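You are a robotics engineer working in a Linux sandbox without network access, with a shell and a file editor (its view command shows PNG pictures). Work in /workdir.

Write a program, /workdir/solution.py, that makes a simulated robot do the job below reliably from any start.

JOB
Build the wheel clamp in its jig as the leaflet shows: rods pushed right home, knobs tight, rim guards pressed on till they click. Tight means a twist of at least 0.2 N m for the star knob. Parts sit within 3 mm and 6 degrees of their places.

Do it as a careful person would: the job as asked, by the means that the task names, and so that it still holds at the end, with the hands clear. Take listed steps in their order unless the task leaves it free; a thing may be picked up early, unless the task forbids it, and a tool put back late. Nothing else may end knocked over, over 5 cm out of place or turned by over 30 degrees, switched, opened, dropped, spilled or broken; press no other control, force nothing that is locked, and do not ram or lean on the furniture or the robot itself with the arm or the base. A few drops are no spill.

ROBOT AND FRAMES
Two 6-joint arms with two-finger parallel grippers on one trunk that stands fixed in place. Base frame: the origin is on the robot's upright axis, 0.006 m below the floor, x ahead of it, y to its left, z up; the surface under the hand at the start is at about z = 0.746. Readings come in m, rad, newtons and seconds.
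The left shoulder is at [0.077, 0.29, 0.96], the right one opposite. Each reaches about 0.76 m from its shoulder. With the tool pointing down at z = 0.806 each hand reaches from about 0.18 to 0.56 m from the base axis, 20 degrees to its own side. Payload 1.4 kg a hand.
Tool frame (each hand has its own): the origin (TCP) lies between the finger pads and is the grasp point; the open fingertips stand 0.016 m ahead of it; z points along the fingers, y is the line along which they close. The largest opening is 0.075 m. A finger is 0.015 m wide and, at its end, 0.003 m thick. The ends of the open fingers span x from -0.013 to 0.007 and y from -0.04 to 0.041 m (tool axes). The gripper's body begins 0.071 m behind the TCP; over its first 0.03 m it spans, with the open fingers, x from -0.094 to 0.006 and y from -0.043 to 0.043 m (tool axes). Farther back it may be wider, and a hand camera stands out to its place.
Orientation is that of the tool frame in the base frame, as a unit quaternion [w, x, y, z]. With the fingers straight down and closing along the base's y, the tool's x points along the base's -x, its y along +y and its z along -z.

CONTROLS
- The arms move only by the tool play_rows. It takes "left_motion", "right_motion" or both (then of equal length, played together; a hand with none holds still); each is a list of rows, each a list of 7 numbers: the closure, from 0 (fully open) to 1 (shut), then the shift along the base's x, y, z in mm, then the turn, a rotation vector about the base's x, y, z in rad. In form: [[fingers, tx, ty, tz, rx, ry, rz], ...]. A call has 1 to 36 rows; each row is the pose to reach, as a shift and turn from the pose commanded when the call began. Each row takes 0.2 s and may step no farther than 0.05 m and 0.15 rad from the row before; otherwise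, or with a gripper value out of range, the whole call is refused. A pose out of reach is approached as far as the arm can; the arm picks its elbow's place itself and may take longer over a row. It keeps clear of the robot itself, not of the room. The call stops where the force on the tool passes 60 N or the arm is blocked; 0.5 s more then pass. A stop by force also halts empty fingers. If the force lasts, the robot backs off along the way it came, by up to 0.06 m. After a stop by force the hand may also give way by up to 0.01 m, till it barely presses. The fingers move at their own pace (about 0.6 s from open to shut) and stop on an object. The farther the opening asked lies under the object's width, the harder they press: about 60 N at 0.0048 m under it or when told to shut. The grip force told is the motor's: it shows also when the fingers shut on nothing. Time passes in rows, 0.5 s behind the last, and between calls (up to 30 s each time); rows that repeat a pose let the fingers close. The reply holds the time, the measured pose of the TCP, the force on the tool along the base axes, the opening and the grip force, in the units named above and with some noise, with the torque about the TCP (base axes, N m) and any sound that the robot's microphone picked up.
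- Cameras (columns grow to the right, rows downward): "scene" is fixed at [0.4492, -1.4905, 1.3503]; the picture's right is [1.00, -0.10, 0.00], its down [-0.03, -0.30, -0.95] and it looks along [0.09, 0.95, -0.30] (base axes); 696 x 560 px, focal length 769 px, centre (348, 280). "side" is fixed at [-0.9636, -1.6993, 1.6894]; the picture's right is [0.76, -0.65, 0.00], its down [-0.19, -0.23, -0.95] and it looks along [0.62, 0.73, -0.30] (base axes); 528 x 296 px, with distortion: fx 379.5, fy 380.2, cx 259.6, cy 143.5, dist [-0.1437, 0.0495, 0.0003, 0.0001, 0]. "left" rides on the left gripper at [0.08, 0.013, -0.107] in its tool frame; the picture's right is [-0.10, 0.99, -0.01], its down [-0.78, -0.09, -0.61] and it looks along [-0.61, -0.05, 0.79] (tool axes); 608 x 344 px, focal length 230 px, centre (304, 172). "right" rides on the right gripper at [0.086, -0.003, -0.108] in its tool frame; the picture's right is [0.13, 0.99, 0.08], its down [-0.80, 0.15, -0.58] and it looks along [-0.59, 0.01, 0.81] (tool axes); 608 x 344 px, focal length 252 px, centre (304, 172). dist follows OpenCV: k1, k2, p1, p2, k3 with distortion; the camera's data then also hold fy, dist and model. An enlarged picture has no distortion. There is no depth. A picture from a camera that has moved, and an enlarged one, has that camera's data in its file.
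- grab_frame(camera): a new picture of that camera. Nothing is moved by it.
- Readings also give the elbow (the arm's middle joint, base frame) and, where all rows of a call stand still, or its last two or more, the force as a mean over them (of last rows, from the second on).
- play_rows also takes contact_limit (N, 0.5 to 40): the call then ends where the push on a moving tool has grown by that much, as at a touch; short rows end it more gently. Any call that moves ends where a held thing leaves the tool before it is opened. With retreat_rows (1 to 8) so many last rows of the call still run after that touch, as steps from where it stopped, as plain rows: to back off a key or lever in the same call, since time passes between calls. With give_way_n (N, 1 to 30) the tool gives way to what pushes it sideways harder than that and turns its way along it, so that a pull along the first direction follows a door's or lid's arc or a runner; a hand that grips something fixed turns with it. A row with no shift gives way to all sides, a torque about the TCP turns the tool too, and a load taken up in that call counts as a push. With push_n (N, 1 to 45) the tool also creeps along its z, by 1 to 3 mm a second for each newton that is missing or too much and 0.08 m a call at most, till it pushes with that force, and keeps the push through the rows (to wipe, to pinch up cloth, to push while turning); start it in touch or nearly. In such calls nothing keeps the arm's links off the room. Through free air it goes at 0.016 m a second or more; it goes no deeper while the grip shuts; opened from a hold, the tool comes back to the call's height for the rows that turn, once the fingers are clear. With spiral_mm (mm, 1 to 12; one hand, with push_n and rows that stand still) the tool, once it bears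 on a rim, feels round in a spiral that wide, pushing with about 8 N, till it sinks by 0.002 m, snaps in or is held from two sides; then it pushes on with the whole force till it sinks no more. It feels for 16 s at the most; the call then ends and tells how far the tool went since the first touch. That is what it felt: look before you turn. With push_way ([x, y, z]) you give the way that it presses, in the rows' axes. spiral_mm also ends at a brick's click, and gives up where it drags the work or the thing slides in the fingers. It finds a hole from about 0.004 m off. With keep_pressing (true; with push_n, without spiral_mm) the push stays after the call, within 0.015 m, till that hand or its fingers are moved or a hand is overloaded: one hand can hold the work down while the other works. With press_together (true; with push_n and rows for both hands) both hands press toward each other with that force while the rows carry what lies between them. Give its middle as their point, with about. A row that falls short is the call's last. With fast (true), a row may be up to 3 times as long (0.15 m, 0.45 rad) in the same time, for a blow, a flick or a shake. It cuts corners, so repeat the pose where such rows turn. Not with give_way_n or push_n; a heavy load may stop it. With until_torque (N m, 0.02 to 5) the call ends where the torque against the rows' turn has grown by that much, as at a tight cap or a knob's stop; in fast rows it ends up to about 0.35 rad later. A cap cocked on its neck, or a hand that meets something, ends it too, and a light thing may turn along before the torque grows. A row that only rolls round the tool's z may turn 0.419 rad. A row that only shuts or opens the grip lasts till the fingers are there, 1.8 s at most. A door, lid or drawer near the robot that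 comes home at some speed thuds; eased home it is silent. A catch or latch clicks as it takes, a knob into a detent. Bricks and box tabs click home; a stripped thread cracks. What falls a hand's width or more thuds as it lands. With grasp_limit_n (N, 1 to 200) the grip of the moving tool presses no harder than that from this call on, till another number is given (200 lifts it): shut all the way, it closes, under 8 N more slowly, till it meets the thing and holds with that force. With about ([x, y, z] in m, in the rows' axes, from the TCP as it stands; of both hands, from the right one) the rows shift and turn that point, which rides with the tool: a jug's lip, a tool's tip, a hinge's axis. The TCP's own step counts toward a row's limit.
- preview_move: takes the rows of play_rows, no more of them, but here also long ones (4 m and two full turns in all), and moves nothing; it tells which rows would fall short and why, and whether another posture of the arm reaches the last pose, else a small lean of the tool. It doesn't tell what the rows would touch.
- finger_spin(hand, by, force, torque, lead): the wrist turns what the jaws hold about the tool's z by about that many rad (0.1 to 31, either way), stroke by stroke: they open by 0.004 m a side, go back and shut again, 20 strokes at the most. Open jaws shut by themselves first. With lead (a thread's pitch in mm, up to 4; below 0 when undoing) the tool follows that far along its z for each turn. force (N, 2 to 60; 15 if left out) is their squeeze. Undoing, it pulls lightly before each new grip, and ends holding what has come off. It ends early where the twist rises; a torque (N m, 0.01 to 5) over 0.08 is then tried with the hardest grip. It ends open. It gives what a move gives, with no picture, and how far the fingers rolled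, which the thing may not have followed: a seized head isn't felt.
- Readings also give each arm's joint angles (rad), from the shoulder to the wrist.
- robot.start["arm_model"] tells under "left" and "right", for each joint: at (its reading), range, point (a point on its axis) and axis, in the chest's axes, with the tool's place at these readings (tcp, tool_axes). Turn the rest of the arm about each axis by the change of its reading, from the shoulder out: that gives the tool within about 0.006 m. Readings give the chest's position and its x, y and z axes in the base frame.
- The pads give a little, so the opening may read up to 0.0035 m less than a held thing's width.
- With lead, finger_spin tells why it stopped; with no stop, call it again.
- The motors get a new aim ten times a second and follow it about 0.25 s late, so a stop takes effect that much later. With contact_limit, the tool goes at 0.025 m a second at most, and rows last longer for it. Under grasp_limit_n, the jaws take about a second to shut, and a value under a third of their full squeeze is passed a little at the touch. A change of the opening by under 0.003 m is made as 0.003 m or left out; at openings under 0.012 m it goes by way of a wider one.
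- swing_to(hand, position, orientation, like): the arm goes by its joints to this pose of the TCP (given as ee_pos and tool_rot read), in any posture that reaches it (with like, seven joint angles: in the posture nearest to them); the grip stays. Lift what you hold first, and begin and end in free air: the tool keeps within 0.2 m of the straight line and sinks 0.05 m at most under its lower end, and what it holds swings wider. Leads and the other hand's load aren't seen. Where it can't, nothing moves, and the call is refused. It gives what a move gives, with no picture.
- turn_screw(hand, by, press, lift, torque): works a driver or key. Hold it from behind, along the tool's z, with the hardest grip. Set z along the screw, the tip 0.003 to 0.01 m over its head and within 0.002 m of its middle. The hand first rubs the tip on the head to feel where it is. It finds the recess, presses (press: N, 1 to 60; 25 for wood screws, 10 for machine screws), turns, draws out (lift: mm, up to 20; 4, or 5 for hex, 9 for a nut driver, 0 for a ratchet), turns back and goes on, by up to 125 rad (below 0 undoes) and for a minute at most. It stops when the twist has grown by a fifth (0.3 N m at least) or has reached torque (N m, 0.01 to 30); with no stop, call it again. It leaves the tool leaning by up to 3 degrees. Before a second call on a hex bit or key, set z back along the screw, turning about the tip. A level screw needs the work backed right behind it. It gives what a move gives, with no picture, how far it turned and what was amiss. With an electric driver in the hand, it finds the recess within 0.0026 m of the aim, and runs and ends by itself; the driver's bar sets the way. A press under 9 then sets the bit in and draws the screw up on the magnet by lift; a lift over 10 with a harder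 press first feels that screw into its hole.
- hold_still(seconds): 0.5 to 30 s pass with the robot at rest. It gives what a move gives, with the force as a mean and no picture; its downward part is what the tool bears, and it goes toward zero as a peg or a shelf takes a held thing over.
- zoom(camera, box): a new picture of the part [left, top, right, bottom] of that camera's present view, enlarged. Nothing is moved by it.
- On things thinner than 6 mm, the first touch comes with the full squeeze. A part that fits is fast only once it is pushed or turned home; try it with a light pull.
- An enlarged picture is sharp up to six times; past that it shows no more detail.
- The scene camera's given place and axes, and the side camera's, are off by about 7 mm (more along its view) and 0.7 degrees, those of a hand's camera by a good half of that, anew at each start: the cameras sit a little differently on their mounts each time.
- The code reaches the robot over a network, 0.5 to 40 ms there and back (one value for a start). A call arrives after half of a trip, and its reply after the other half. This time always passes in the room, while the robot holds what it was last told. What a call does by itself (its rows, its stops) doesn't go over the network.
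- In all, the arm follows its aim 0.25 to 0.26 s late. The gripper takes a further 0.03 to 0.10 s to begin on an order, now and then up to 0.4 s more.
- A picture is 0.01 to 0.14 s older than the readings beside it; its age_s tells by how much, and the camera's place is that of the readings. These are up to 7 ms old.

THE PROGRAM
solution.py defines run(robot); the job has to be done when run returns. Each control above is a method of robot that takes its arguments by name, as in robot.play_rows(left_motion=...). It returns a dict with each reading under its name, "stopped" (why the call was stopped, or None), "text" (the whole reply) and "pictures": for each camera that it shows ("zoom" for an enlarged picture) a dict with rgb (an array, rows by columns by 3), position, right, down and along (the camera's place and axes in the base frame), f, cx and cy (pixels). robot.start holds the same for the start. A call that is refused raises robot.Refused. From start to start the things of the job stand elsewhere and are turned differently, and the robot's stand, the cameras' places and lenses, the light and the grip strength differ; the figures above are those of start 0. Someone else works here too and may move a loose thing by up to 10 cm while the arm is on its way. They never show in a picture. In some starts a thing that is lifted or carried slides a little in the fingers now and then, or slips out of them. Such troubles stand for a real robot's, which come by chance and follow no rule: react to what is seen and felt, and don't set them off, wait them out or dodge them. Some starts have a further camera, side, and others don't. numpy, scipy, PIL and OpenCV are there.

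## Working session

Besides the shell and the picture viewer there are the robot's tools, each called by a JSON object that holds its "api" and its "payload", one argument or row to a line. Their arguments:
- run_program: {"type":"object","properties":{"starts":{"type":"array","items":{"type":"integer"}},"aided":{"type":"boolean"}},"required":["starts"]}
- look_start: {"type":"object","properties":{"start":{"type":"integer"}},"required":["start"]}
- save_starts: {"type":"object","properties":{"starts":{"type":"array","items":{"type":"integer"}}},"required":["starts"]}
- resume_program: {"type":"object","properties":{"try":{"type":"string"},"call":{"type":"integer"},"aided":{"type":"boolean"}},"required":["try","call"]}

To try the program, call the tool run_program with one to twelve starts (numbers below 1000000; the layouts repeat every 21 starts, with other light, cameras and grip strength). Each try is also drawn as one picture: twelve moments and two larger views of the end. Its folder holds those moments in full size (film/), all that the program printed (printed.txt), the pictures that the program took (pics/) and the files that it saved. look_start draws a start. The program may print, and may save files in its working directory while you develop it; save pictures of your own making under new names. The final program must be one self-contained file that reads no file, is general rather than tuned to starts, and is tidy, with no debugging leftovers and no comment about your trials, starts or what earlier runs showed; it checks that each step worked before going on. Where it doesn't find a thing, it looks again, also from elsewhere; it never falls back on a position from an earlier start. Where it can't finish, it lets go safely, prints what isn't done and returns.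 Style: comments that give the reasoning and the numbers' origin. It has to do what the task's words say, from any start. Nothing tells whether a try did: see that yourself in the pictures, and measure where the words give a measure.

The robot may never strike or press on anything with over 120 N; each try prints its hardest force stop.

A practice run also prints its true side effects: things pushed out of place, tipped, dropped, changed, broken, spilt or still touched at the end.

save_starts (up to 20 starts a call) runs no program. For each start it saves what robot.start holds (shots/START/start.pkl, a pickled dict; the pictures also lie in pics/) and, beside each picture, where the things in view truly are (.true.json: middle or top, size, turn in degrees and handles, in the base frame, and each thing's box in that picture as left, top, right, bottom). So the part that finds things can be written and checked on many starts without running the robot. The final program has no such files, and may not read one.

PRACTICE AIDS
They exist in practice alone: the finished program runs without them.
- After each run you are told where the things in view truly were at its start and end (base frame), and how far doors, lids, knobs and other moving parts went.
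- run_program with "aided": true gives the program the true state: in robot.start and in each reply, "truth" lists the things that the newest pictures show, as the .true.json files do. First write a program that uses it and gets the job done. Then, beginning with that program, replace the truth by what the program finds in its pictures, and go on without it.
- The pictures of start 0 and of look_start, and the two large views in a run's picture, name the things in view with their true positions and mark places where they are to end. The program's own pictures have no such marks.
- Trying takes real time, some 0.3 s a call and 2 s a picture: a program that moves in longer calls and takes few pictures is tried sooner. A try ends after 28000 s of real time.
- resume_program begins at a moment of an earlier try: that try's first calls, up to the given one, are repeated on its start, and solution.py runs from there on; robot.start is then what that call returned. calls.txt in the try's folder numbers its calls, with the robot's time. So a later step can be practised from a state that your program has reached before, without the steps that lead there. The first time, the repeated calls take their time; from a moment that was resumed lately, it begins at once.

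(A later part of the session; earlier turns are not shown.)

```bash
cd /workdir && cat src/80_plan*
```

```text
# ---------------------------------------------------------------------------------------------
# Planning. A part can go from one place to another if one arm can hold it in the same grip at
# both. Where no grip serves, it is set down on the way, to be taken anew or by the other hand.
# ---------------------------------------------------------------------------------------------

HOVER = 40.0  # mm over a grip, from where the hand goes straight down
SPARE = (14.0, 7.0)  # how much wider than a part the fingers open: as a rule, and in a tight spot
ROD_HELD = 135.0  # mm of a rod that are pushed in before it is let go: it then lies in two brackets
IN_THE_WAY = 12.0  # the cost of having to move another part first; one move costs about 3
TOO_TIGHT = 1000.0
# How far a part may lean when it is let go and still fall onto the intended face: about half
# the angle at which it would tip over.
LEANS = {'rim guard': (0, -10, 10, -20, 20), 'star knob': (0, -8, 8)}


def upwards(T):
    """The way up from a spot; close to the robot's stand it leans away from that."""
    return EZ + np.clip((STAND_HALF[0] + 45 - T[0, 3]) / HOVER, 0, 0.6) * EX


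def way_out(tool):
    """The way in which open fingers come off a part: up, unless one of them lies under it."""
    return -tool[:3, 2] if abs(tool[2, 1]) > 0.7 else upwards(tool)


class Place:
    """A pose for a part, with the shifts from it that the part passes on its way there."""
    fussy = 1  # how much an upright hand is worth
    twins = None  # the turns in which the part may lie there, if not just those that look alike

    def __init__(self, T, way=None, leans=(0,)):
        self.T, self.way, self.leans = T, way or (HOVER * upwards(T), 0 * EZ), leans


class Seat(Place):
    """A part's place in the clamp. It goes `depth` mm into or onto the part in the seat `host`."""
    fussy = 3

    def __init__(self, label, name, T, host, depth, way=None):
        super().__init__(T, way or ((depth + 15) * EZ, 0 * EZ))
        self.label, self.name, self.host, self.depth = label, name, host, depth
        self.thing, self.firm, self.done = None, False, False  # firm: pushed or turned to its stop


def make_seats(bench):
    """The leaflet's steps, in its order. Far holes come first: the hand leans over the near ones."""
    def on(host, x=0.0, y=0.0, z=0.0):
        return (host.T if host else bench.jig.T) @ at(*np.array([x, y, z]) * bench.scale)

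    scale, along = bench.scale, bench.jig.T[:3, 1]
    end, carriage, slider = seats = [
        Seat(name, name, on(None, y=y, z=POCKET_FLOOR), None, (POCKET_TOP - POCKET_FLOOR) * scale)
        for name, y in POCKET_Y.items()]
    sides = (('far', 1), ('near', -1))
    depth = (POCKET_Y[end.name] - POCKET_Y[slider.name] + 2 * HALF_WIDTH[end.name]) * scale
    for word, side in sides:
        T = on(end, side * BORE_X, HALF_WIDTH[end.name] - ROD_HALF, BORE_Z) @ spin(0, 90 * DEG)
        seats.append(Seat(f'{word} guide rod', 'guide rod', T, slider, depth,
                          (-(depth + 15) * along, (ROD_HELD - depth) * along)))
    for host in (carriage, slider):
        seats.append(Seat(f'star knob of the {host.name}', 'star knob', on(host, z=BRACKET_TOP), host,
                          (STUD_TOP - BRACKET_TOP) * scale))
        seats[-1].twins = turns(36)
    claws = [Seat(f'{word} claw of the {host.name}', 'clamp claw',
                  on(host, x=side * EAR_HOLE_X, z=BRACKET_TOP - CLAW_PIN), host, CLAW_PIN * scale)
             for word, side in sides for host in (end, slider)]
    return seats + claws + [Seat(f'rim guard on the {claw.label}', 'rim guard', on(claw, z=CLAW_SHOULDER),
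                                 claw.host, (CLAW_LENGTH - CLAW_SHOULDER) * scale) for claw in claws]


def short_of(values, wanted, least):
    """A cost that rises from 0 at `wanted` to 1 at `least`. A little below that will do for a
    part that is in the hand already, but not for a plan."""
    share = np.maximum((wanted - values) / (wanted - least), 0)
    return share * np.select([share > 1.3, share > 1], [np.inf, TOO_TIGHT], 1)


def reach_costs(arm, tools, place):
    """How awkward these tool poses are for an arm, all along its way to a place."""
    tilt = np.arccos(np.clip(-tools[..., 2, 2], -1, 1))
    costs = np.where(tilt < 72 * DEG, 0, np.inf)
    for shift in place.way:
        k = costs < np.inf
        costs[k] = np.maximum(costs[k], 3 * short_of(arm.joints(shifted(tools[k], shift), 1)[1], 0.3, 0.04))
    return costs + place.fussy * ((tilt / (50 * DEG)) ** 2 + (tilt / (56 * DEG)) ** 6)


def room_costs(bench, arm, thing, tools, gap):
    """How tight it is for the hand at these poses round a thing. Fingertips may come right down
    on what is fixed, and within 2.5 mm of its sides. The rest of the hand should keep well clear
    of it, and nothing may touch a loose part."""
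    balls, others = hand_balls(gap, arm.mount), bench.but(thing)
    fingers = balls[:, 2] > -55
    fixed, loose = ([other for other in others if other.movable == flag] for flag in (False, True))
    body = np.minimum(bench.clearance(tools, balls[~fingers], fixed), bench.motor_clearance(arm, tools))
    return (short_of(bench.clearance(shifted(tools, 2.5 * EZ), balls[fingers], fixed), 6, 2.5) + 2 * short_of(body, 14, 1)
            + np.minimum(2 * short_of(bench.clearance(tools, balls, loose, False), 15, 4), IN_THE_WAY))


def sight_costs(bench, arm, thing, tools):
    """A cost for those poses in which something stands between the camera and the fingertips."""
    line = np.pad(np.linspace(arm.mount[:3, 3], PAD, 16)[2:-2], ((0, 0), (0, 1)))
    return 8 * (bench.clearance(tools, line, [other for other in bench.but(thing) if not other.loose], False) < 2)


def best_tools(bench, arm, thing, place, grips):
    """For each grip, the best tool pose at a place, its cost, and how wide to open there."""
    tools, leaning = poses_at(thing.kind, place, grips.poses)
    bound = reach_costs(arm, tools, place) + leaning[:, None] + grips.costs / 2
    costs, gaps = np.full(bound.shape, np.inf), np.zeros(bound.shape)
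    rank = bound.argsort(0).argsort(0)
    # Room is slow to work out, so poses are tried in order of promise till none can do better.
    for first, last in ((0, 1), (1, 4), (4, 12), (12, 40)):
        for (extra, spare), width in itertools.product(enumerate(SPARE), set(grips.widths)):
            k = (rank >= first) & (rank < last) & (bound + extra + 0.7 < costs.min(0)) & (grips.widths == width)
            if k.any():
                there = shifted(tools[k], place.way[-1])
                new = bound[k] + extra + room_costs(bench, arm, thing, there, width + spare)
                new += sight_costs(bench, arm, thing, there)
                gaps[k] = np.where(new < costs[k], width + spare, gaps[k])
                costs[k] = np.minimum(new, costs[k])
    best = costs.argmin(0), np.arange(len(grips.poses))
    return tools[best], costs[best], gaps[best]


def poses_at(kind, place, grips):
    """Tool poses for each grip (second axis) and each way that a part may lie or lean at a place."""
    twins = kind.twins if place.twins is None else place.twins
    lying = (place.T @ twins)[:, None] + np.zeros_like(grips)
    middle, floor = apply(place.T, kind.middle), apply(place.T, kind.shape.corners)[:, 2].min()
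    poses = []
    for lean in place.leans:
        T = lying.copy()
        if lean:
            axes = (lying @ grips)[..., :3, 1].reshape(-1, 3)
            R = Rotation.from_rotvec(axes * lean * DEG).as_matrix().reshape(*T.shape[:2], 3, 3)
            T[..., :3, :] = R @ shifted(T, -middle)[..., :3, :]
            lowest = (T[..., 2, :3] @ kind.shape.corners[::3].T).min(-1) + T[..., 2, 3]
            T[..., :3, 3] += middle * [1, 1, 0] + (floor - lowest)[..., None] * EZ
        poses.append(T @ grips)
    return np.vstack(poses), np.repeat(np.abs(place.leans) / 15, len(twins))


class Grasps:
    """For each arm and each grip, the best tool pose at a place, its cost and its opening."""

    def __init__(self, bench, thing, place, grips=None):
        self.place, self.grips = place, grips or thing.kind.grips
        self.tools, self.costs, self.gaps = map(np.array, zip(*(
            best_tools(bench, arm, thing, place, self.grips) for arm in bench.arms)))


class Move:
    """One carry of a thing, as the first of those that cost `cost` in all. With no end given, it
    is laid wherever that is easiest once it is in the hand."""

    def __init__(self, bench, thing, start, end=None, cost=None):
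        costs = start.costs + (end.costs if end else 0)
        a, g = np.unravel_index(costs.argmin(), costs.shape)
        self.thing, self.arm, self.place = thing, bench.arms[a], end and end.place
        self.cost, self.gap = costs.min() if cost is None else cost, start.gaps[a, g]
        self.pick, self.put = start.tools[a, g], end and end.tools[a, g]
        self.drags = start.grips is thing.kind.drags

    def room(self, bench, other):
        """How far another thing stays from the hand and from what it carries."""
        def leaving(tool):
            tools = np.array([shifted(tool, share * HOVER * way_out(tool)) for share in (0, 0.5, 1)])
            return bench.clearance(tools, hand, [other], False).min()

        hand = hand_balls(self.gap, self.arm.mount)
        if self.place is None:
            return leaving(self.pick)
        path = np.array([shifted(self.put, shift) for shift in np.linspace(*self.place.way, 20)])
        return min(leaving(self.pick), bench.clearance(path, self.laden, [other], False).min(), leaving(path[-1]))

    @property
    def laden(self):
        return np.vstack([hand_balls(self.gap, self.arm.mount), self.thing.kind.balls(inv(self.pick) @ self.thing.T)])

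    def blocker(self, bench):
        return next((other for other in bench.but(self.thing) if other.movable and self.room(bench, other) < 3.9), None)


def free_places(bench, thing, rests, waiting=None):
    """Places on the mat, well clear of everything, of the way that the rods have to go, and of
    the move that is `waiting` for this thing to make room. Those near both arms come first."""
    grid = np.stack(np.meshgrid(range(100, 900, 10), range(-800, 801, 10), [bench.table + 3], indexing='ij'), -1)
    spots, kind = grid.reshape(-1, 3), thing.kind
    room = np.min([bench.on_mat(spots) - 10] + [other.distance(spots, 150) for other in bench.but(thing)], 0)
    if thing.name != 'guide rod' and any(seat.name == 'guide rod' and not seat.done for seat in bench.seats):
        across, along, _ = apply(inv(bench.jig.T), spots).T
        room = np.minimum(room, np.maximum(np.abs(across) - 75, along))
    far = np.sort([np.linalg.norm((spots - arm.base[:3, 3])[:, :2], axis=1) for arm in bench.arms], 0)
    places = []
    for rest in rests:
        rest = at(*-apply(rest, kind.middle)[:2]) @ rest
        for lying in spin(2, heading(bench.jig.T[:3, 0]) + np.arange(0, kind.period(rest), 45 * DEG)) @ rest:
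            steps = np.unique(np.round(kind.balls(lying)[:, :2] / 10).astype(int) @ [grid.shape[1], 1])
            least = room.take(np.arange(len(spots))[:, None] + steps, mode='clip').min(1)
            merits = np.where((least > 12) & (far[0] < 620), np.minimum(least, 45) - far[1] / 15, -np.inf)
            for _ in range(12):
                if merits.max() > -np.inf:
                    spot = spots[merits.argmax()]
                    merits[np.linalg.norm(spots - spot, axis=1) < 80] = -np.inf
                    T = shifted(lying, spot - 3 * EZ)
                    if (bench.clearance(T[None], kind.balls(), bench.but(thing), False)[0] > 8
                            and (not waiting or waiting.room(bench, Thing(kind, T)) > 15)):
                        places.append(Place(T, leans=LEANS.get(thing.name, (0,))))
    return places


def carry_costs(starts, ends):
    """The cost of one carry from each of the starts to each of the ends."""
    first, last = (np.array([grasps.costs.ravel() for grasps in some]) for some in (starts, ends))
    here, there = (np.array([grasps.place.T[:3, 3] for grasps in some]) for some in (starts, ends))
    return 3 + (first[:, None] + last).min(2) + np.linalg.norm(here[:, None] - there, axis=2) / 500


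def square_moves(bench, things, seat, waiting):
    """First moves in a square grip: straight to the seat, or if that is hard by way of other places."""
    starts = {thing: Grasps(bench, thing, Place(thing.T)) for thing in things}
    goals = {thing: Grasps(bench, thing, seat) for thing in things} if seat else {}
    moves = [Move(bench, thing, starts[thing], goal, carry_costs([starts[thing]], [goal])[0, 0])
             for thing, goal in goals.items()]
    thing, kind = min(things, key=lambda thing: starts[thing].costs.min()), things[0].kind
    for rests, enough in ((kind.rests[:1], 9), (kind.rests, 25)):
        if min((move.cost for move in moves), default=np.inf) < enough or starts[thing].costs.min() >= TOO_TIGHT:
            break
        places = free_places(bench, thing, rests, waiting)
        if not places:
            continue
        puts = [Grasps(bench, thing, place) for place in places]
        if seat is None:
            onward = 2 * np.array([cost_when_due(bench, thing, place.T) for place in places])
        else:
            picks = [Grasps(bench, thing, Place(place.T)) for place in places] if kind.name in LEANS else puts
            onward, between = carry_costs(picks, [goals[thing]])[:, 0], carry_costs(picks, puts)
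            for _ in range(3):
                onward = np.minimum(onward, (between + onward).min(1))
        totals = carry_costs([starts[thing]], puts)[0] + onward
        moves.append(Move(bench, thing, starts[thing], puts[totals.argmin()], totals.min()))
    return moves


def pinned(bench, thing):
    """Whether a thing lies under another, such as a bracket's ear, and cannot go straight up."""
    lifted = np.array([shifted(thing.T, height * EZ) for height in range(30, 100, 10)])
    return bench.clearance(lifted, thing.kind.balls(), [other for other in bench.things if other.seat], False).min() < 3


def when_due(bench, thing):
    """The bench as it will be when a part's turn comes, with the clamp built that far."""
    turn = max(k for k, seat in enumerate(bench.seats) if seat.name == thing.name)
    later = copy.copy(bench)
    later.things = ([other for other in bench.things if not other.kind.part]
                    + [Thing(bench.kinds[seat.name], seat.T, seat) for seat in bench.seats[:turn]])
    return later


def cost_when_due(bench, thing, T):
    """How hard a part would be to take from this pose when its turn comes."""
    later = when_due(bench, thing)
    return TOO_TIGHT if pinned(later, Thing(thing.kind, T)) else Grasps(later, thing, Place(T)).costs.min()


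def aim_drag(bench, move):
    """Choose the way in which a thing is slid by 40 mm, to where it is easier to take."""
    def dislike(way):
        path = np.array([shifted(move.pick, share * way) for share in np.linspace(0, 1, 9)])
        free = bench.clearance(path, move.laden, [other for other in bench.things if not other.loose], False)
        slid = Thing(thing.kind, shifted(thing.T, way))
        return (min(Grasps(bench, thing, Place(slid.T)).costs.min(), 30) + 30 * pinned(bench, slid) - free.mean()
                + 100 * max(min(free[0], 3) - free.min(), 0) - 100 * min(move.arm.joints(path[-1])[1], 0.6))

    thing = move.thing
    way = min(circle(40, 0, 16), key=dislike)
    move.place, move.put = Place(shifted(thing.T, way), (-way, 0 * EZ)), shifted(move.pick, way)


def plan(bench, things, seat=None, waiting=None):
    """The first move of the easiest way to get one of the things to the seat, or just aside."""
    for thing in things:
        thing.T = grounded(bench, thing.kind, thing.T, thing.middle + EZ)
    kind = things[0].kind
    free = [thing for thing in things if not pinned(bench, thing)] or ([] if len(kind.drags.poses) else things)
    moves = square_moves(bench, free, seat, waiting) if free else []
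    for some, grips in ((free, kind.rough), (things, kind.drags)):
        if len(grips.poses) and not any(move.cost < TOO_TIGHT for move in moves):
            moves += [Move(bench, thing, Grasps(bench, thing, Place(thing.T), grips)) for thing in some]
    if not any(move.cost < np.inf for move in moves):
        raise Lost(things[0], 'lies where no grip serves')
    best = min(moves, key=lambda move: move.cost)
    if best.drags:
        aim_drag(bench, best)
    return best
```

```bash
cd /workdir && cat src/85_handle*
```

```text
# ---------------------------------------------------------------------------------------------
# Handling. Every grip and every approach is measured again by the hand's camera from close by,
# because only things seen in one picture are known against each other to tenths of a mm.
# ---------------------------------------------------------------------------------------------

def check_grip(arm):
    """The thinnest thing that is ever held is a stud of 6 mm."""
    if arm.gap < 2.5:
        thing, arm.load = arm.load, None
        raise Lost(thing, 'is not between the fingers')


def fit_hold(bench, arm, view, askew=False):
    """Measure how the load sits in the fingers. It can only slide and turn between the pads,
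    unless it was taken askew."""
    check_grip(arm)
    if arm.load.name == 'guide rod':
        return
    shape, tool = arm.load.shape, arm.tool
    believed, pad = tool @ arm.hold, apply(tool, PAD)
    others = bench.hulls(arm.load, pad)
    shift, turn = ((4, 4, 4), (20, 10, 20)) if askew else ((3, 0.3, 3), (0.7, 6, 0.7))
    prior = spread(shift, np.array(turn) * DEG, tool[:3, :3], pad - believed[:3, 3])
    trials = [a * tool[:3, 1] for a in range(-24, 25, 4)] + [a * EZ for a in range(-32, 33, 4) if askew]
    starts = [found for trial in trials for found in slide(shape, turned(believed, trial * DEG, pad), view, 10, 2, others)]
    starts = [(believed, 0), (believed, 2)] + [(T, 2) for _, T in sorted(starts, key=rating)[-3:]]
    # It seldom slides, so a fit that has it do so must be clearly the better one.
    fit = max((refine(shape, T, [view], prior, others, level, believed, far_bias=2.5) for T, level in starts),
              key=lambda fit: fit.score - 0.02 * min(np.abs(apply(fit.T - believed, shape.corners)).max(), 4))
    view.log['fits'].append((arm.load.name, fit.T))  #D
    P('  hold %.2f' % fit.score, fit.count, tw(lever(PAD - arm.hold[:3, 3]) @ twist_to(arm.hold, inv(tool) @ fit.T)), 'gap %.1f' % arm.gap)  #D
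    if fit.score > FOUND:
        arm.hold = inv(tool) @ fit.T
    arm.load.T = tool @ arm.hold


def grasp(bench, move):
    """Close the fingers on a thing as planned. False if it lies otherwise than the plan assumed."""
    arm, thing = move.arm, move.thing
    grip, thing.origin = inv(thing.T) @ move.pick, Place(thing.T)
    bench.park(bench.other(arm))
    arm.opening = move.gap
    hover = shifted(move.pick, HOVER * way_out(move.pick))
    bench.travel(arm, hover)
    view = arm.look(thing.corners, 17)
    found = locate(bench, thing, [view], 14)
    if found and thing.name == 'guide rod':
        # From above neither its ends nor its height show, and taken off centre it would droop.
        found = inspect_rod(bench, thing, [arm], [view])
    if not found:
        raise Lost(thing, 'is gone from its place')
    change = twist_to(move.pick, thing.T @ grip)
    if norm(change[:2]) > 7 or abs(change[2]) > 6 or norm(change[3:]) > 6 * DEG:
        return False
    if thing.name == 'guide rod':
        bench.travel(arm, hover)
    for height in (14, 0):
        arm.settle(shifted(thing.T @ grip, height * way_out(move.pick)))
        locate(bench, thing, [arm.look(thing.corners, 8)], 4)
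    arm.settle(thing.T @ grip)
    if move.drags:
        return True
    arm.set_gap(0)
    arm.load, arm.hold, arm.clicked = thing, inv(grip), False
    check_grip(arm)
    return True


def lower(arm, height, lag=7.0):
    """Go down till the tool is at this height or trails its aim by `lag` mm, which takes about as
    many newtons, but five times that close to the shoulder; friction alone accounts for up to 4 mm
    or 8 N. Returns how far it is left above."""
    while True:
        above, behind = arm.tool[2, 3] - height, arm.reading[2, 3] - arm.aim[2, 3]
        P('    lower above %.1f behind %.1f' % (above, behind), arm.force, (arm.reading - arm.aim)[:2, 3])  #D
        if above < 0.3 or max(behind, arm.force[2] - 8) > lag:
            return above
        arm.shift(-min(max(above, 1.5), lag + 1.5 - behind) * EZ, 4)


def let_go(arm, gap):
    arm.load = None
    arm.set_gap(gap)
    arm.shift(HOVER * way_out(arm.tool), 8)


def present_grip(arm):
    """The pads give, so a part is about 2 mm wider than the opening reads."""
    return Grips([(0, arm.gap + 2, [inv(arm.hold)])])


def way_to_hold(bench, arm, place):
    """The best tool pose that has the load at a place, as it is now held, and the opening there."""
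    tools, costs, gaps = best_tools(bench, arm, arm.load, place, present_grip(arm))
    if costs[0] == np.inf:
        raise Trouble(f'the {arm.load.name} cannot be put down as it is held')
    return tools[0], gaps[0]


def carry(bench, arm, place, shift):
    """Take the load to a place but for `shift`, and see there whether it has slid. Returns the
    tool's pose for the load being at the place, and how wide the fingers may open there."""
    bench.travel(arm, shifted(way_to_hold(bench, arm, place)[0], shift))
    fit_hold(bench, arm, arm.look(arm.load.corners, 12))
    tool, gap = way_to_hold(bench, arm, place)
    if norm(twist_to(arm.tool, tool)[3:]) > 6 * DEG:
        bench.travel(arm, shifted(tool, shift))
    return tool, gap


def easiest_place(bench, arm, waiting=None):
    """Where the load is best laid as it is now held, so that it is easy to take again."""
    thing = arm.load
    costs = [(best_tools(bench, arm, thing, place, present_grip(arm))[1][0] + norm((place.T - thing.T)[:3, 3]) / 200, place)
             for place in free_places(bench, thing, thing.kind.rests, waiting)]
    costs = [(cost + cost_when_due(bench, thing, place.T), place)
             for cost, place in sorted(costs, key=rating)[:12]]
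    return min([(TOO_TIGHT, thing.origin)] + costs, key=rating)[1]


def put_down(bench, arm, place):
    thing = arm.load
    tool, gap = carry(bench, arm, place, 20 * EZ)
    arm.settle(shifted(tool, 7 * EZ), 1.5, 2, 3)
    lower(arm, tool[2, 3] - 3, 4.5)
    thing.T = shifted(place.T, (thing.middle - apply(place.T, thing.kind.middle)) * [1, 1, 0])
    let_go(arm, gap)
    # Whether a rod has stayed shows only from the side, and is seen to when it is taken again.
    if thing.name != 'guide rod' and not locate(bench, thing, [arm.look(thing.corners, 20)], 18, fresh=True):
        raise Lost(thing, 'did not stay where it was put')


def drag(bench, move):
    """Slide a thing that lies between the open fingers."""
    arm, thing, way = move.arm, move.thing, -move.place.way[0]
    P('DRAG', way)  #D
    if thing.name == 'guide rod':
        # The fingers go as low as they can and only cage it: shut, they would ride up on it.
        lower(arm, bench.table + 19, 4)
        arm.set_gap(2 * ROD_RADIUS + 3)
    else:
        arm.set_gap(0, 8)
    arm.shift(way, 6)
    P('  dragged', arm.gap, arm.force); arm.look(thing.corners, 20)  #D
    # A knob leans with the fingers that hold it; the upper one, sinking, sets it on its hub again.
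    arm.set_gap(move.gap)
    lower(arm, arm.tool[2, 3] - 3, 3)
    thing.T = shifted(thing.T, way)
    let_go(arm, move.gap)
    if not locate(bench, thing, [arm.look(thing.corners, 20)], 18, fresh=True):
        raise Lost(thing, 'did not follow the fingers')


def perform(bench, move, waiting=None):
    """Carry out a move. True if it leaves the part in the hand, ready for its seat."""
    arm = move.arm
    P('move', move.thing.name, move.thing.middle.round(), arm.side, '%.1f' % move.cost, '%.0f' % (angle(move.pick[:3, 2], -EZ) / DEG), *(('%.0f' % (angle(move.put[:3, 2], -EZ) / DEG), 'to', getattr(move.place, 'label', move.place.T[:3, 3].round())) if move.place else ['ROUGH']))  #D
    if not grasp(bench, move):
        return False
    if move.drags:
        return drag(bench, move)
    arm.shift(HOVER * upwards(arm.tool), 8)
    fit_hold(bench, arm, arm.look(move.thing.corners, 12), askew=move.place is None)
    if not isinstance(move.place, Seat):
        put_down(bench, arm, move.place or easiest_place(bench, arm, waiting))
    return arm.load is not None


def make_room(bench, move):
    """Lay aside a part that stands in the way of a move, or one that is in its way in turn.
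    False if there is none."""
    blocker = move.blocker(bench)
    if blocker:
        move.thing.waiting = True
        try:
            aside = plan(bench, [blocker], waiting=move)
            if not make_room(bench, aside):
                perform(bench, aside, move)
        finally:
            move.thing.waiting = False
    return blocker is not None


def bring(bench, seat):
    """Get a part for this seat into a hand, held so that it can be built in."""
    for _ in range(12):
        move = plan(bench, [thing for thing in bench.things if thing.loose and thing.name == seat.name], seat)
        if not make_room(bench, move) and perform(bench, move):
            return move.arm
    raise Trouble(f'no {seat.name} could be brought')


def see_host(bench, seat, view):
    """How the thing that takes this seat's part appears shifted in a view, as a transform."""
    host, spot = seat.host.thing if seat.host else bench.jig, seat.T[:3, 3]
    others = bench.hulls(host, host.middle)
    prior = spread(1.5, 0.3 * DEG, pivot=spot - host.T[:3, 3])
    starts = [host.T] + [T for _, T in slide(host.shape, host.T, view, 6, 1, others, 2)]
    fit = max((refine(host.shape, T, [view], prior, others, believed=host.T) for T in starts), key=lambda fit: fit.score)
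    view.log['fits'].append((host.name, fit.T))  #D
    P('  host %.2f' % fit.score, fit.count, tw(lever(spot - host.T[:3, 3]) @ twist_to(host.T, fit.T)))  #D
    return fit.T @ inv(host.T) if fit.score > FOUND else np.eye(4)


def offer(bench, arm, seat, home, short=0.0):
    """Steer the load by sight to 2.5 mm over the mouth of its seat, and `short` mm from there
    towards the camera. Returns the tool's pose for the load being home."""
    thing = arm.load
    for height in (6, 3, 2.5, 2.5, 2.5, 2.5, 2.5):
        view = arm.look(np.vstack([thing.corners, circle(24) + seat.T[:3, 3]]), 4)
        fit_hold(bench, arm, view)
        goal = see_host(bench, seat, view) @ home
        back = unit((view.eye - goal[:3, 3]) * [1, 1, 0])
        miss = twist_to(thing.T, shifted(goal, (seat.depth + height) * EZ + short * back))
        P('  miss across %.2f along %.2f' % (np.cross(miss[:3], back)[2], -miss[:3] @ back), tw(miss)[2:])  #D
        sideways = abs(np.cross(miss[:3], back)[2])
        if height < 3 and sideways < 0.45 and norm(miss[:2]) < 1 and abs(miss[2]) < 3 and norm(miss[3:]) < 2 * DEG:
            break
        arm.shift(0.75 * miss, about=thing.T[:3, 3])
    return goal @ inv(arm.hold)


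def insert(bench, arm, seat, enough):
    """Start a round part `enough` mm into its seat. Pictures tell left and right to 0.2 mm but
    distance only to 1 mm, so it lands short and slides on, lightly, till it drops in. Returns the
    tool's height for the part being home, and how wide the fingers may open there."""
    tool, gap = carry(bench, arm, seat, seat.way[0])
    home = tool @ arm.hold
    for short in (1.2, 2, 3, 0.5, 2, 4, -1):
        tool = offer(bench, arm, seat, home, short)
        ready, mouth = arm.aim, shifted(tool @ arm.hold, seat.depth * EZ)[:3, 3]
        onward = unit((mouth - (tool @ arm.mount)[:3, 3]) * [1, 1, 0])
        for slide_on, sink in ((0, arm.load.T[2, 3] - mouth[2] + 2), (2, 2), (0.5, 2), (0, 2), (0, 2), (0, 2)):
            arm.shift(slide_on * onward - sink * EZ, 1.5)
            off = arm.load.T[:3, 3] - mouth
            P('  @ %.2f %.2f %.2f' % (np.cross(off, onward)[2], off @ onward, off[2]), 'behind %.1f' % (arm.reading - arm.aim)[2, 3], arm.force)  #D
            if norm(off[:2]) > 4 or off[2] < 1.5 - enough:
                break
        # Once it has caught, leaning fingers jam it sideways; a push straight down frees it.
        if off[2] < -1.5:
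            for _ in range(2):
                arm.push(arm.tool, -5 * EZ)
            off = arm.load.T[:3, 3] - mouth
            P('  @ %.2f %.2f %.2f' % (np.cross(off, onward)[2], off @ onward, off[2]), 'pushed', arm.force)  #D
            if off[2] < -enough and norm(off[:2]) < 7:
                return tool[2, 3], gap
        P('MISSED')  #D
        arm.shift(twist_to(arm.aim, shifted(ready, 8 * EZ)))
    raise Trouble(f'the {seat.label} does not go on')
```

```bash
cd /workdir && cat src/90_build* src/95_run*; cat exp/hook.py exp/full.py exp/res.py
```

```text
# ---------------------------------------------------------------------------------------------
# The steps. Each has two halves: one takes the part from the hand to its seat, and the other
# looks whether it is home and works on it till it is.
# ---------------------------------------------------------------------------------------------

HOME = 2.2  # mm that a part may seem off: the 3 allowed, less the error of a picture


def release(arm, seat, gap):
    thing, arm.load = arm.load, None
    thing.T, thing.seat, seat.thing = seat.T, seat, thing
    arm.push(arm.tool, 0 * EZ, rows=2)
    let_go(arm, gap)


def press_home(bench, arm, seat, height):
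    """Press the load down to where the tool has this height, and a guard on till it clicks. A push
    fit may take 42 N. The claws stand 20 mm outside the pockets and 70 mm over them, so the clamp's
    weight bears only 10 N there; what goes beyond that has to lean inwards by 20 in 70."""
    arm.push(shifted(arm.tool, (height - arm.tool[2, 3]) * EZ), -6 * EZ, rows=6)
    upright, inward = arm.tool, -np.sign(apply(inv(bench.jig.T), seat.T[:3, 3])[0]) * bench.jig.T[:3, 0]
    for force in range(10, 53, 6):
        if seat.name == 'rim guard' and not arm.clicked:
            arm.push(arm.tool, (force - 8) * 20 / 70 * inward - force * EZ, rows=3)
            P('   press', force, arm.force, arm.clicked)  #D
    arm.push(upright, -3 * EZ)
    seat.firm |= arm.clicked


def set_bracket(bench, arm, seat):
    tool, gap = carry(bench, arm, seat, seat.way[0])
    home = tool @ arm.hold
    for _ in range(4):
        if lower(arm, offer(bench, arm, seat, home)[2, 3] - 1) < 3.5:
            return release(arm, seat, gap)
        P('MISSED')  #D
        arm.shift(20 * EZ)
    raise Trouble(f'the {seat.label} does not go into its pocket')


def set_upright(bench, arm, seat):
    height, gap = insert(bench, arm, seat, 6)
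    press_home(bench, arm, seat, height)
    release(arm, seat, gap)


def seen_rise(bench, seat, arm, enough=HOME):
    """How many mm a part stands over its seat. The arm that has just left it looks first, if there
    is one; unless that shows less than `enough`, it is looked at from other sides too."""
    thing, sights, fits = seat.thing, [], []
    headings = range(0, 60, 12) if thing.name == 'star knob' else [0]
    prior = spread((1, 1, 5), np.array([2, 2, 2 * len(headings)]) * DEG)
    for _ in range(3):
        arm = arm or bench.face(thing, thing.marks, lambda some: 4 * some[:, 2] + likeness(some, sights))
        view, arm = arm.look(np.vstack([thing.corners, circle(24) + seat.T[:3, 3] - 25 * EZ]), 12), None
        sights.append(unit(view.eye - thing.middle))
        seen = see_host(bench, seat, view)
        fit = max((refine(thing.shape, seen @ seat.T @ at(z=rise) @ spin(2, turn * DEG), [view], prior,
                          bench.hulls(thing, thing.middle), 2)
                   for rise in np.arange(0, seat.depth, 4) for turn in headings), key=lambda fit: fit.score)
        view.log['fits'].append((thing.name, fit.T))  #D
        P('seated %.2f' % fit.score, tw(twist_to(seen @ seat.T, fit.T)), terr(thing))  #D
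        if fit.score > FOUND:
            # A lean of 4 degrees counts like standing just too high.
            rise = max((fit.T - seen @ seat.T)[2, 3], HOME - 4 + angle(fit.T[:3, 2], EZ) / DEG)
            if rise < enough:
                return rise
            fits.append((fit.score, rise, inv(seen) @ fit.T))
    if not fits:
        raise Lost(thing, 'is not in its seat')
    _, rise, thing.T = max(fits, key=rating)
    return rise


def finish_upright(bench, seat, arm):
    thing = seat.thing
    for again in (True, True, True, False):
        # Short of its click a guard stands only 2 mm high. One that is seen right down after
        # several full pushes is on, even if nothing was heard.
        enough = HOME if seat.firm or thing.name != 'rim guard' else -math.inf if again else 1
        if seen_rise(bench, seat, arm, enough) < enough:
            return
        move = Move(bench, thing, Grasps(bench, thing, Place(thing.T)))
        P('AGAIN', move.cost)  #D
        if again and move.cost < np.inf and grasp(bench, move):
            arm = move.arm
            press_home(bench, arm, seat, arm.tool[2, 3] + (seat.T - thing.T)[2, 3])
            release(arm, seat, move.gap)
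    raise Lost(thing, 'sits wrongly')


def sight_rod(bench, arm, seat, order):
    """Measure the held rod against the sliding bracket. The hand's own fingers hide the rod's tip,
    so the other hand looks, from above and from the side."""
    rod, tool = arm.load, arm.tool
    mouth = seat.depth - rod.shape.bounds[1, 2]
    marks = apply(seat.T, np.arange(mouth + 10, mouth + 130, 15)[:, None] * EZ)
    views = []
    for liked in (EZ + bench.jig.T[:3, 0], -bench.jig.T[:3, 0] - EZ / 2)[::order]:
        other = bench.face(rod, marks[:5], lambda sights: -5 * sights @ liked, [bench.other(arm)])
        views.append(other.look(np.vstack([marks, seat.host.thing.corners]), 5))
        views[-1].T = inv(see_host(bench, seat, views[-1])) @ views[-1].T
        views[-1].log['T'] = views[-1].T; views[-1].log['fits'] = [(seat.host.name, seat.host.T)]  #D
    prior = spread(4, np.array([1, 4, 1]) * DEG, tool[:3, :3], apply(tool, PAD) - rod.middle)
    fit = fit_rod(rod.shape, rod.T, views, prior, 16, bench.hulls(rod) + arm.hulls())
    for view in views: view.log['fits'].append((rod.name, fit.T))  #D
    P('  rod %.2f' % fit.score, fit.count, tw(twist_to(rod.T, fit.T)), [unit(v.eye - marks[0]) for v in views])  #D
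    if fit.score < FOUND:
        raise Trouble('the rod in the hand could not be seen')
    rod.T, arm.hold = fit.T, inv(tool) @ fit.T


def glide(arm, T, way, stride=20.0):
    """Move along `way` so as to end at T, and take out the drift across it after every stride.
    Gives up where the tool trails by 12 mm. Returns how far it is left short."""
    ahead, count = unit(way), math.ceil(norm(way) / stride)
    goals = [arm.reading_for(shifted(T, share * way)) for share in np.linspace(-1, 0, count + 1)]
    for last, goal in zip(goals, goals[1:]):
        miss = twist_to(arm.reading, last)
        trailing = miss[:3] @ ahead
        P('    glide', tw(miss), arm.force)  #D
        if trailing > 12:
            break
        miss[:3] -= trailing * ahead
        arm.shift(twist_to(last, goal) + 0.6 * miss, 6)
    return (T[:3, 3] - arm.tool[:3, 3]) @ ahead


def line_up_rod(bench, arm, seat, home):
    """Hold the rod in line with its bores. Returns the tool's pose for the rod being home."""
    for attempt in range(3):
        sight_rod(bench, arm, seat, (-1) ** attempt)
        rod, tool = arm.load, home @ inv(arm.hold)
        miss = np.cross(apply(rod.T, rod.shape.bounds * EZ) - home[:3, 3], home[:3, 2])
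        P('  miss', miss.ravel(), terr(rod))  #D
        tip = apply(inv(tool) @ seat.T, rod.shape.bounds[0] * EZ)
        arm.settle(shifted(tool, seat.way[0]), 1.0, 0.8, 8, tip, 0.6 * DEG)
        if np.abs(miss).max() < 4:
            break
    bench.park(bench.other(arm))
    return tool


def set_rod(bench, arm, seat):
    rod, ahead, (outside, inside) = arm.load, -seat.T[:3, 2], seat.way
    tool, gap = carry(bench, arm, seat, outside - 20 * ahead)
    home = tool @ arm.hold
    arm.settle(shifted(tool, outside), 2, 2, square=0.6 * DEG)
    for _ in range(4):
        tool = line_up_rod(bench, arm, seat, home)
        short = glide(arm, shifted(tool, inside), inside - outside, 10)
        P('short %.1f' % short)  #D
        # A rod that butts against the carriage stays 22 mm short.
        if short < 12:
            release(arm, seat, gap)
            rod.T = shifted(seat.T, inside - short * ahead)
            return
        glide(arm, shifted(tool, outside), outside - inside + short * ahead)
    raise Trouble(f'the {seat.label} does not go into its bores')


def shove_rod(bench, seat):
    """Push a rod home by its tail, with the fingers leaning the way that it goes."""
    rod, ahead = seat.thing, -seat.T[:3, 2]
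    way = (seat.T[:3, 3] - rod.middle) @ ahead * ahead
    tail = Grips([(8 + 8 * G[2, 2], 2 * ROD_RADIUS, [G])
                  for G in round_grips(LYING, ROD_HALF - 16, 6, range(-60, 61, 10)) if G[2, 2] < 0.01], bench.scale)
    move = Move(bench, rod, Grasps(bench, rod, Place(seat.T, (-way, 0 * EZ)), tail))
    if move.cost == np.inf:
        raise Trouble(f'the {seat.label} cannot be taken by its tail')
    arm, move.place, move.pick, move.put = move.arm, Place(seat.T, (-way, 0 * EZ)), shifted(move.pick, -way), move.pick
    P('shove', arm.side, '%.1f' % move.cost, move.put[:3, 2], move.put[:3, 0], move.blocker(bench))  #D
    if make_room(bench, move):
        return
    bench.park(bench.other(arm))
    arm.opening = move.gap
    bench.travel(arm, shifted(move.pick, 25 * EZ))
    arm.settle(move.pick, 0.8, 0.8, 4)
    arm.set_gap(0)
    short = glide(arm, move.put, way)
    # Where it stops early, its tip has met a bore's edge; stirring the tail helps it in.
    for stir in circle(3, 0, 4) @ seat.T[:3, :3].T:
        if short > 15:
            P('STIR %.1f' % short)  #D
            arm.push(shifted(move.put, -short * ahead), 8 * ahead + stir)
    end = move.put if short <= 15 else arm.tool
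    if short <= 15:
        arm.push(end, 18 * ahead, rows=8)
        seat.firm = True
    P('push', tw(twist_to(arm.tool, move.put)), arm.force)  #D
    arm.push(end, 3 * ahead)
    rod.T = shifted(seat.T, min((arm.tool - move.put)[:3, 3] @ ahead, 0) * ahead)
    let_go(arm, move.gap)


def rod_short(bench, seat):
    """By how many mm a rod's tail, seen from above, is short of home."""
    rod, ahead = seat.thing, -seat.T[:3, 2]
    marks = apply(rod.T, (rod.shape.bounds[1, 2] - np.arange(-10, 35, 10))[:, None] * EZ)
    arm = bench.face(rod, marks, lambda sights: 5 * np.abs(sights @ ahead) - 2 * sights[:, 2])
    view = arm.look(np.vstack([marks, seat.host.thing.corners]), 15)
    view.T = inv(see_host(bench, seat, view)) @ view.T
    fit = fit_rod(rod.shape, rod.T, [view], spread((0.5, 0.5, 10), 0.2 * DEG, rod.T[:3, :3]), 10, bench.hulls(rod))
    view.log['T'] = view.T; view.log['fits'] = [(seat.host.name, seat.host.T), (rod.name, fit.T)]  #D
    P('rod short %.1f seen %.1f score %.2f' % ((seat.T - rod.T)[:3, 3] @ ahead, (seat.T - fit.T)[:3, 3] @ ahead, fit.score), fit.count)  #D
    return (seat.T - fit.T)[:3, 3] @ ahead


def finish_rod(bench, seat, _):
    last = math.inf
    for _ in range(6):
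        if seat.firm:
            short = rod_short(bench, seat)
            seat.thing.T = seat.T @ at(z=short)
            # The brackets' play in their pockets makes a rod that is home seem up to 2 mm short.
            # Deep in the last bore nothing but its cap can stop it twice at the same spot.
            if short < HOME + 2 or last - 1 < short < 8:
                return
            last = short
        shove_rod(bench, seat)
    raise Trouble(f'the {seat.label} does not go home')


KNOB_GAP = 48  # the star is 37 to 40 mm across
THREAD, PITCH = 7.2, 1.2  # mm that a knob runs down once it rests on the stud, and mm a turn
TIGHT = 0.5  # N m as read: the 0.2 asked for, with room for the joints' friction


def best_stroke(bench, seat):
    """The longest clockwise stroke that a hand can make on a knob: the arm and its tool poses.
    An upright hand seldom reaches that far, so a leaning one swings round the stud."""
    knob, strokes = seat.thing, []
    grips = [G for G in knob.kind.grips.poses if G[1, 1] > 0.999 and G[0, 2] > -0.01 and G[2, 2] < 0]
    for arm, grip in itertools.product(bench.arms, grips):
        tools = seat.T @ spin(2, -np.arange(72) * 5 * DEG) @ grip
        good = np.minimum(arm.joints(tools)[1], arm.joints(shifted(tools, 8 * EZ))[1]) > 0.1
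        good[good] = room_costs(bench, arm, knob, tools[good], KNOB_GAP) < 2.5
        for first in np.flatnonzero(good & ~np.roll(good, 1)):
            count = np.roll(good, -first).argmin()
            spare = max(count - 37, 0) // 2
            strokes.append((min(count, 37) - grip[0, 2], arm, np.roll(tools, -first, 0)[spare:count - spare]))
    return max(strokes, key=rating)[1:]


def knob_torque(arm, seat):
    """How hard (N m) a knob resists being turned clockwise. Friction alone shows as 0.1."""
    return (arm.torque + np.cross(arm.tool[:3, 3] - seat.T[:3, 3], arm.force) / 1000)[2]


def tighten(bench, seat):
    """Run a knob down stroke by stroke. A grip of 15 N slips at 0.3 to 0.9 N m, so the end of the
    thread is met softly. The last twist is given with the full grip, and measured."""
    arm, tools = best_stroke(bench, seat)
    bench.park(bench.other(arm))
    arm.opening, left = KNOB_GAP, THREAD * bench.scale
    bench.travel(arm, shifted(tools[0], 25 * EZ))
    while left > -THREAD / 2:
        view = arm.look(seat.thing.corners, 25)
        stroke = shifted(see_host(bench, seat, view) @ tools, max(left, 0) * EZ)
        arm.settle(stroke[0], 2, 2, square=2 * DEG)
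        arm.set_gap(0, 15)
        if arm.gap < 25:
            raise Lost(seat.thing, 'is not on its stud')
        # Aiming 3 mm low keeps some newtons on the thread, so that it takes.
        path = arm.joints(shifted(stroke, -3 * EZ))[0]
        for k in range(0, len(path) - 1, 6):
            arm.follow(path[k:k + 7], 1.4)
            if knob_torque(arm, seat) > 0.25:
                arm.set_gap(0)
                arm.push(arm.tool, 0 * EZ, -1.1 * EZ)
                P('tight?', knob_torque(arm, seat), left, terr(seat.thing))  #D
                tight = knob_torque(arm, seat) > TIGHT
                arm.push(arm.tool, 0 * EZ, -0.2 * EZ, rows=2)
                if tight:
                    let_go(arm, KNOB_GAP)
                    return arm
                arm.set_gap(0, 15)
        left -= PITCH * (len(path) - 1) / 72
        arm.set_gap(KNOB_GAP)
        arm.follow(arm.joints(stroke)[0][::-1], 1.4)
    raise Trouble(f'the {seat.label} does not get tight')


def set_knob(bench, arm, seat):
    release(arm, seat, insert(bench, arm, seat, 4.5)[1])


def finish_knob(bench, seat, arm):
    if not seat.firm:
        arm = tighten(bench, seat)
    seat.firm = seen_rise(bench, seat, arm) < HOME
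    if not seat.firm:
        raise Trouble(f'the {seat.label} binds short of its seat')


STEPS = {'guide rod': (set_rod, finish_rod), 'star knob': (set_knob, finish_knob),
         **dict.fromkeys(('clamp claw', 'rim guard'), (set_upright, finish_upright)),
         **dict.fromkeys(POCKET_Y, (set_bracket, finish_upright))}


# ---------------------------------------------------------------------------------------------
# The job as a whole, and getting back on track after a slip or a part that someone has moved.
# ---------------------------------------------------------------------------------------------

def free_hands(bench):
    """Take off all force, lift the hands, and lay down whatever they still hold."""
    for arm in bench.arms:
        if arm.lag > 7:
            arm.push(arm.tool, 0 * EZ)
        if arm.load and arm.load.loose:
            with contextlib.suppress(Trouble):
                arm.set_gap(0)
                check_grip(arm)
                arm.shift(HOVER / 2 * EZ)
                fit_hold(bench, arm, arm.look(arm.load.corners, 20))
                put_down(bench, arm, easiest_place(bench, arm))
        if arm.load:
            # As a last resort it is let down onto whatever lies under it.
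            arm.load.lost |= arm.load.loose
            with contextlib.suppress(Trouble):
                lower(arm, bench.table, 5)
            let_go(arm, arm.gap + SPARE[0])
        elif arm.tool[2, 3] < bench.table + 130:
            let_go(arm, arm.opening or arm.gap + SPARE[0])


def find_lost(bench):
    for thing in [thing for thing in bench.things if thing.lost]:
        bench.things.remove(thing)
        if thing.seat:
            thing.seat.thing, thing.seat.firm = None, False
        seek(bench, thing.kind, thing.middle)
    restock(bench)


def fetch_early(bench, tried):
    """For far parts the hand has to come in low, which it can only do while the jig is empty."""
    find_lost(bench)
    for thing in [thing for thing in bench.things if thing.name in ('star knob', 'clamp claw', 'rim guard')] * 6:
        if sum(norm(thing.middle - spot) < 20 for spot in tried) < 3 and cost_when_due(bench, thing, thing.T) > 4:
            tried.append(thing.middle)
            move = plan(bench, [thing])
            if not make_room(bench, move):
                perform(bench, move)


def build_in(bench, seat):
    place, finish = STEPS[seat.name]
    arm = None
    find_lost(bench)
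    if seat.thing is None:
        arm = bring(bench, seat)
        place(bench, arm, seat)
    finish(bench, seat, arm)
    seat.done = True
    ckpt(bench, seat.label)  #D


def persist(tries, step, bench, *arguments):
    """Do a step; if anything at all goes wrong in it, free the hands and begin it again."""
    for attempt in range(tries):
        try:
            if attempt:
                free_hands(bench)
            return step(bench, *arguments)
        except Exception as trouble:
            P('TROUBLE', trouble if isinstance(trouble, Trouble) else traceback.format_exc()); ckpt(bench, 'trouble')  #D
            if attempt == tries - 1:
                raise
            print(f'Trying again: {trouble}')


def run(robot):
    bench = Bench(robot)
    try:
        persist(3, calibrate, bench)
        persist(3, take_stock, bench)
        bench.seats = make_seats(bench)
        ckpt(bench, 'stock')  #D
        with contextlib.suppress(Trouble):
            persist(8, fetch_early, bench, [])
        ckpt(bench, 'early')  #D
        for seat in bench.seats:
            persist(6, build_in, bench, seat)
        print('The clamp is built.')
    except Exception as trouble:
        left = [seat.label for seat in bench.seats if not seat.done] or ['the whole clamp']
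        print(f'Stopped: {trouble}. Not done: {", ".join(left)}.')
            free_hands(bench)
    for arm in bench.arms:
        with contextlib.suppress(Trouble, robot.Refused):
            bench.park(arm)
# ---- dev hooks ----
import pickle, time, traceback, base64, zlib
np.set_printoptions(suppress=True,precision=2,linewidth=200)
LOG=[]; PLAY=[]; CKPT={}
class Rec:
    def __init__(s,robot): s.r=robot; s.start=robot.start; s.Refused=robot.Refused; s.n=0; s.clock=0; s.last=robot.start; s.truth=robot.start.get('truth')
    def __getattr__(s,k):
        def f(**kw):
            r=getattr(s.r,k)(**kw); s.n+=1; s.clock=r.get('clock',s.clock); s.last=r
            if r.get('truth') and r.get('pictures'): s.truth=r['truth']
            extra=[l for l in r['text'].split('\n') if l and not l.startswith(('left_','right_','left joints','right joints','clock','chest','stops so far','head pan'))]
            if extra and not r.get('pictures'): print('   #%d'%s.n,k,extra)
            return r
        return f
def P(*a): print('[%d %.0fs]'%(ROBOT.n,ROBOT.clock),*a)
def tw(t): return np.r_[t[:3],t[3:]/DEG]
_look=Arm.look
def look(self,*a,**k):
    v=_look(self,*a,**k); v.n=ROBOT.n
    LOG.append(dict(n=v.n,side=self.side,f=v.f,c=v.centre+.5,T=v.T,reading=v.reading,gap=self.gap,mount=self.mount,truth=ROBOT.last.get('truth'),fits=[])); v.log=LOG[-1]
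    return v
Arm.look=look
def dev_run(body):
    def run(robot):
        global ROBOT
        ROBOT=Rec(robot); t=time.process_time()
        try: body(ROBOT)
        except Exception: print(traceback.format_exc())
        P('end; cpu %.0f'%(time.process_time()-t))
        pickle.dump(LOG,open('log.pkl','wb')); pickle.dump(PLAY,open('play.pkl','wb')); pickle.dump(CKPT,open('ckpt.pkl','wb')); print('\n'*3000)
    return run
_play=Arm.play
def play(self,aims,**k):
    try: _play(self,aims,**k)
    finally: PLAY.append(dict(n=ROBOT.n,side=self.side,aim=self.aim,reading=self.reading,force=self.force,torque=self.torque,gap=self.gap))
Arm.play=play
def state_of(b):
    return dict(firm=[s.firm for s in b.seats],lost=[t.lost for t in b.things],done=[k for k,s in enumerate(b.seats) if s.done],table=b.table,scale=b.scale,border=b.border,unseen=b.unseen,things=[(t.name,t.T,t.seat and b.seats.index(t.seat)) for t in b.things],
        arms=[dict(errors=a.errors,told_mount=a.told_mount,palette=a.palette,aim=a.aim,opening=a.opening,hold=a.hold,load=a.load and b.things.index(a.load)) for a in b.arms],
        wide=[dict(f=a.wide['f'],cx=a.wide['cx'],cy=a.wide['cy'],shape=np.shape(a.wide['rgb'])) for a in b.arms])
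def ckpt(b,tag): CKPT[ROBOT.n]=pickle.loads(pickle.dumps(state_of(b))); P('CKPT',tag)
def restore(robot):
    states=pickle.loads(zlib.decompress(base64.b64decode(BLOB)))
    c=min(states,key=lambda c:norm(np.subtract(c.get('key',0),robot.start['left_ee_pos']+robot.start['right_ee_pos'])))
    if 'key' not in c: robot.start['pictures']={s:dict(w,rgb=np.zeros(w['shape'],np.uint8),right=EX,down=EY,along=EZ,position=EX) for s,w in zip(('right','left'),c['wide'])}
    b=Bench(robot); b.table,b.scale,b.border,b.unseen=c['table'],c['scale'],c['border'],c['unseen']; b.kinds=make_kinds(b.scale)
    b.things=[Thing(b.kinds[n],T) for n,T,_ in c['things']]; b.jig=b.things[0]; b.seats=make_seats(b)
    for t,(_,_,k) in zip(b.things,c['things']):
        if k is not None: t.seat=b.seats[k]; t.seat.thing=t; t.seat.done=k in c.get('done',[k])
    for s,f in zip(b.seats,c.get('firm',[])): s.firm=f
    for t,f in zip(b.things,c.get('lost',[])): t.lost=f
    for a,d in zip(b.arms,c['arms']):
        a.__dict__.update(d)
        if a.load is not None: a.load=b.things[a.load]
    return b
def true_of(th,truth=None):
    c=[t for t in truth or ROBOT.truth or [] if t['name']==th.name]
    return min(c,key=lambda t:norm(th.middle-1000*np.array(t['centre']))) if c else None
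def terr(th):
    t=true_of(th); return (th.middle-1000*np.array(t['centre'])).round(1) if t else None
run=dev_run(run)
@dev_run
def run(robot):
    b=restore(robot); b.unseen=0
    try: free_hands(b)
    except Trouble as e: P('TROUBLE',e)
    for seat in [s for s in b.seats if not s.done][:COUNT]: persist(3,build_in,b,seat)
COUNT=1
```

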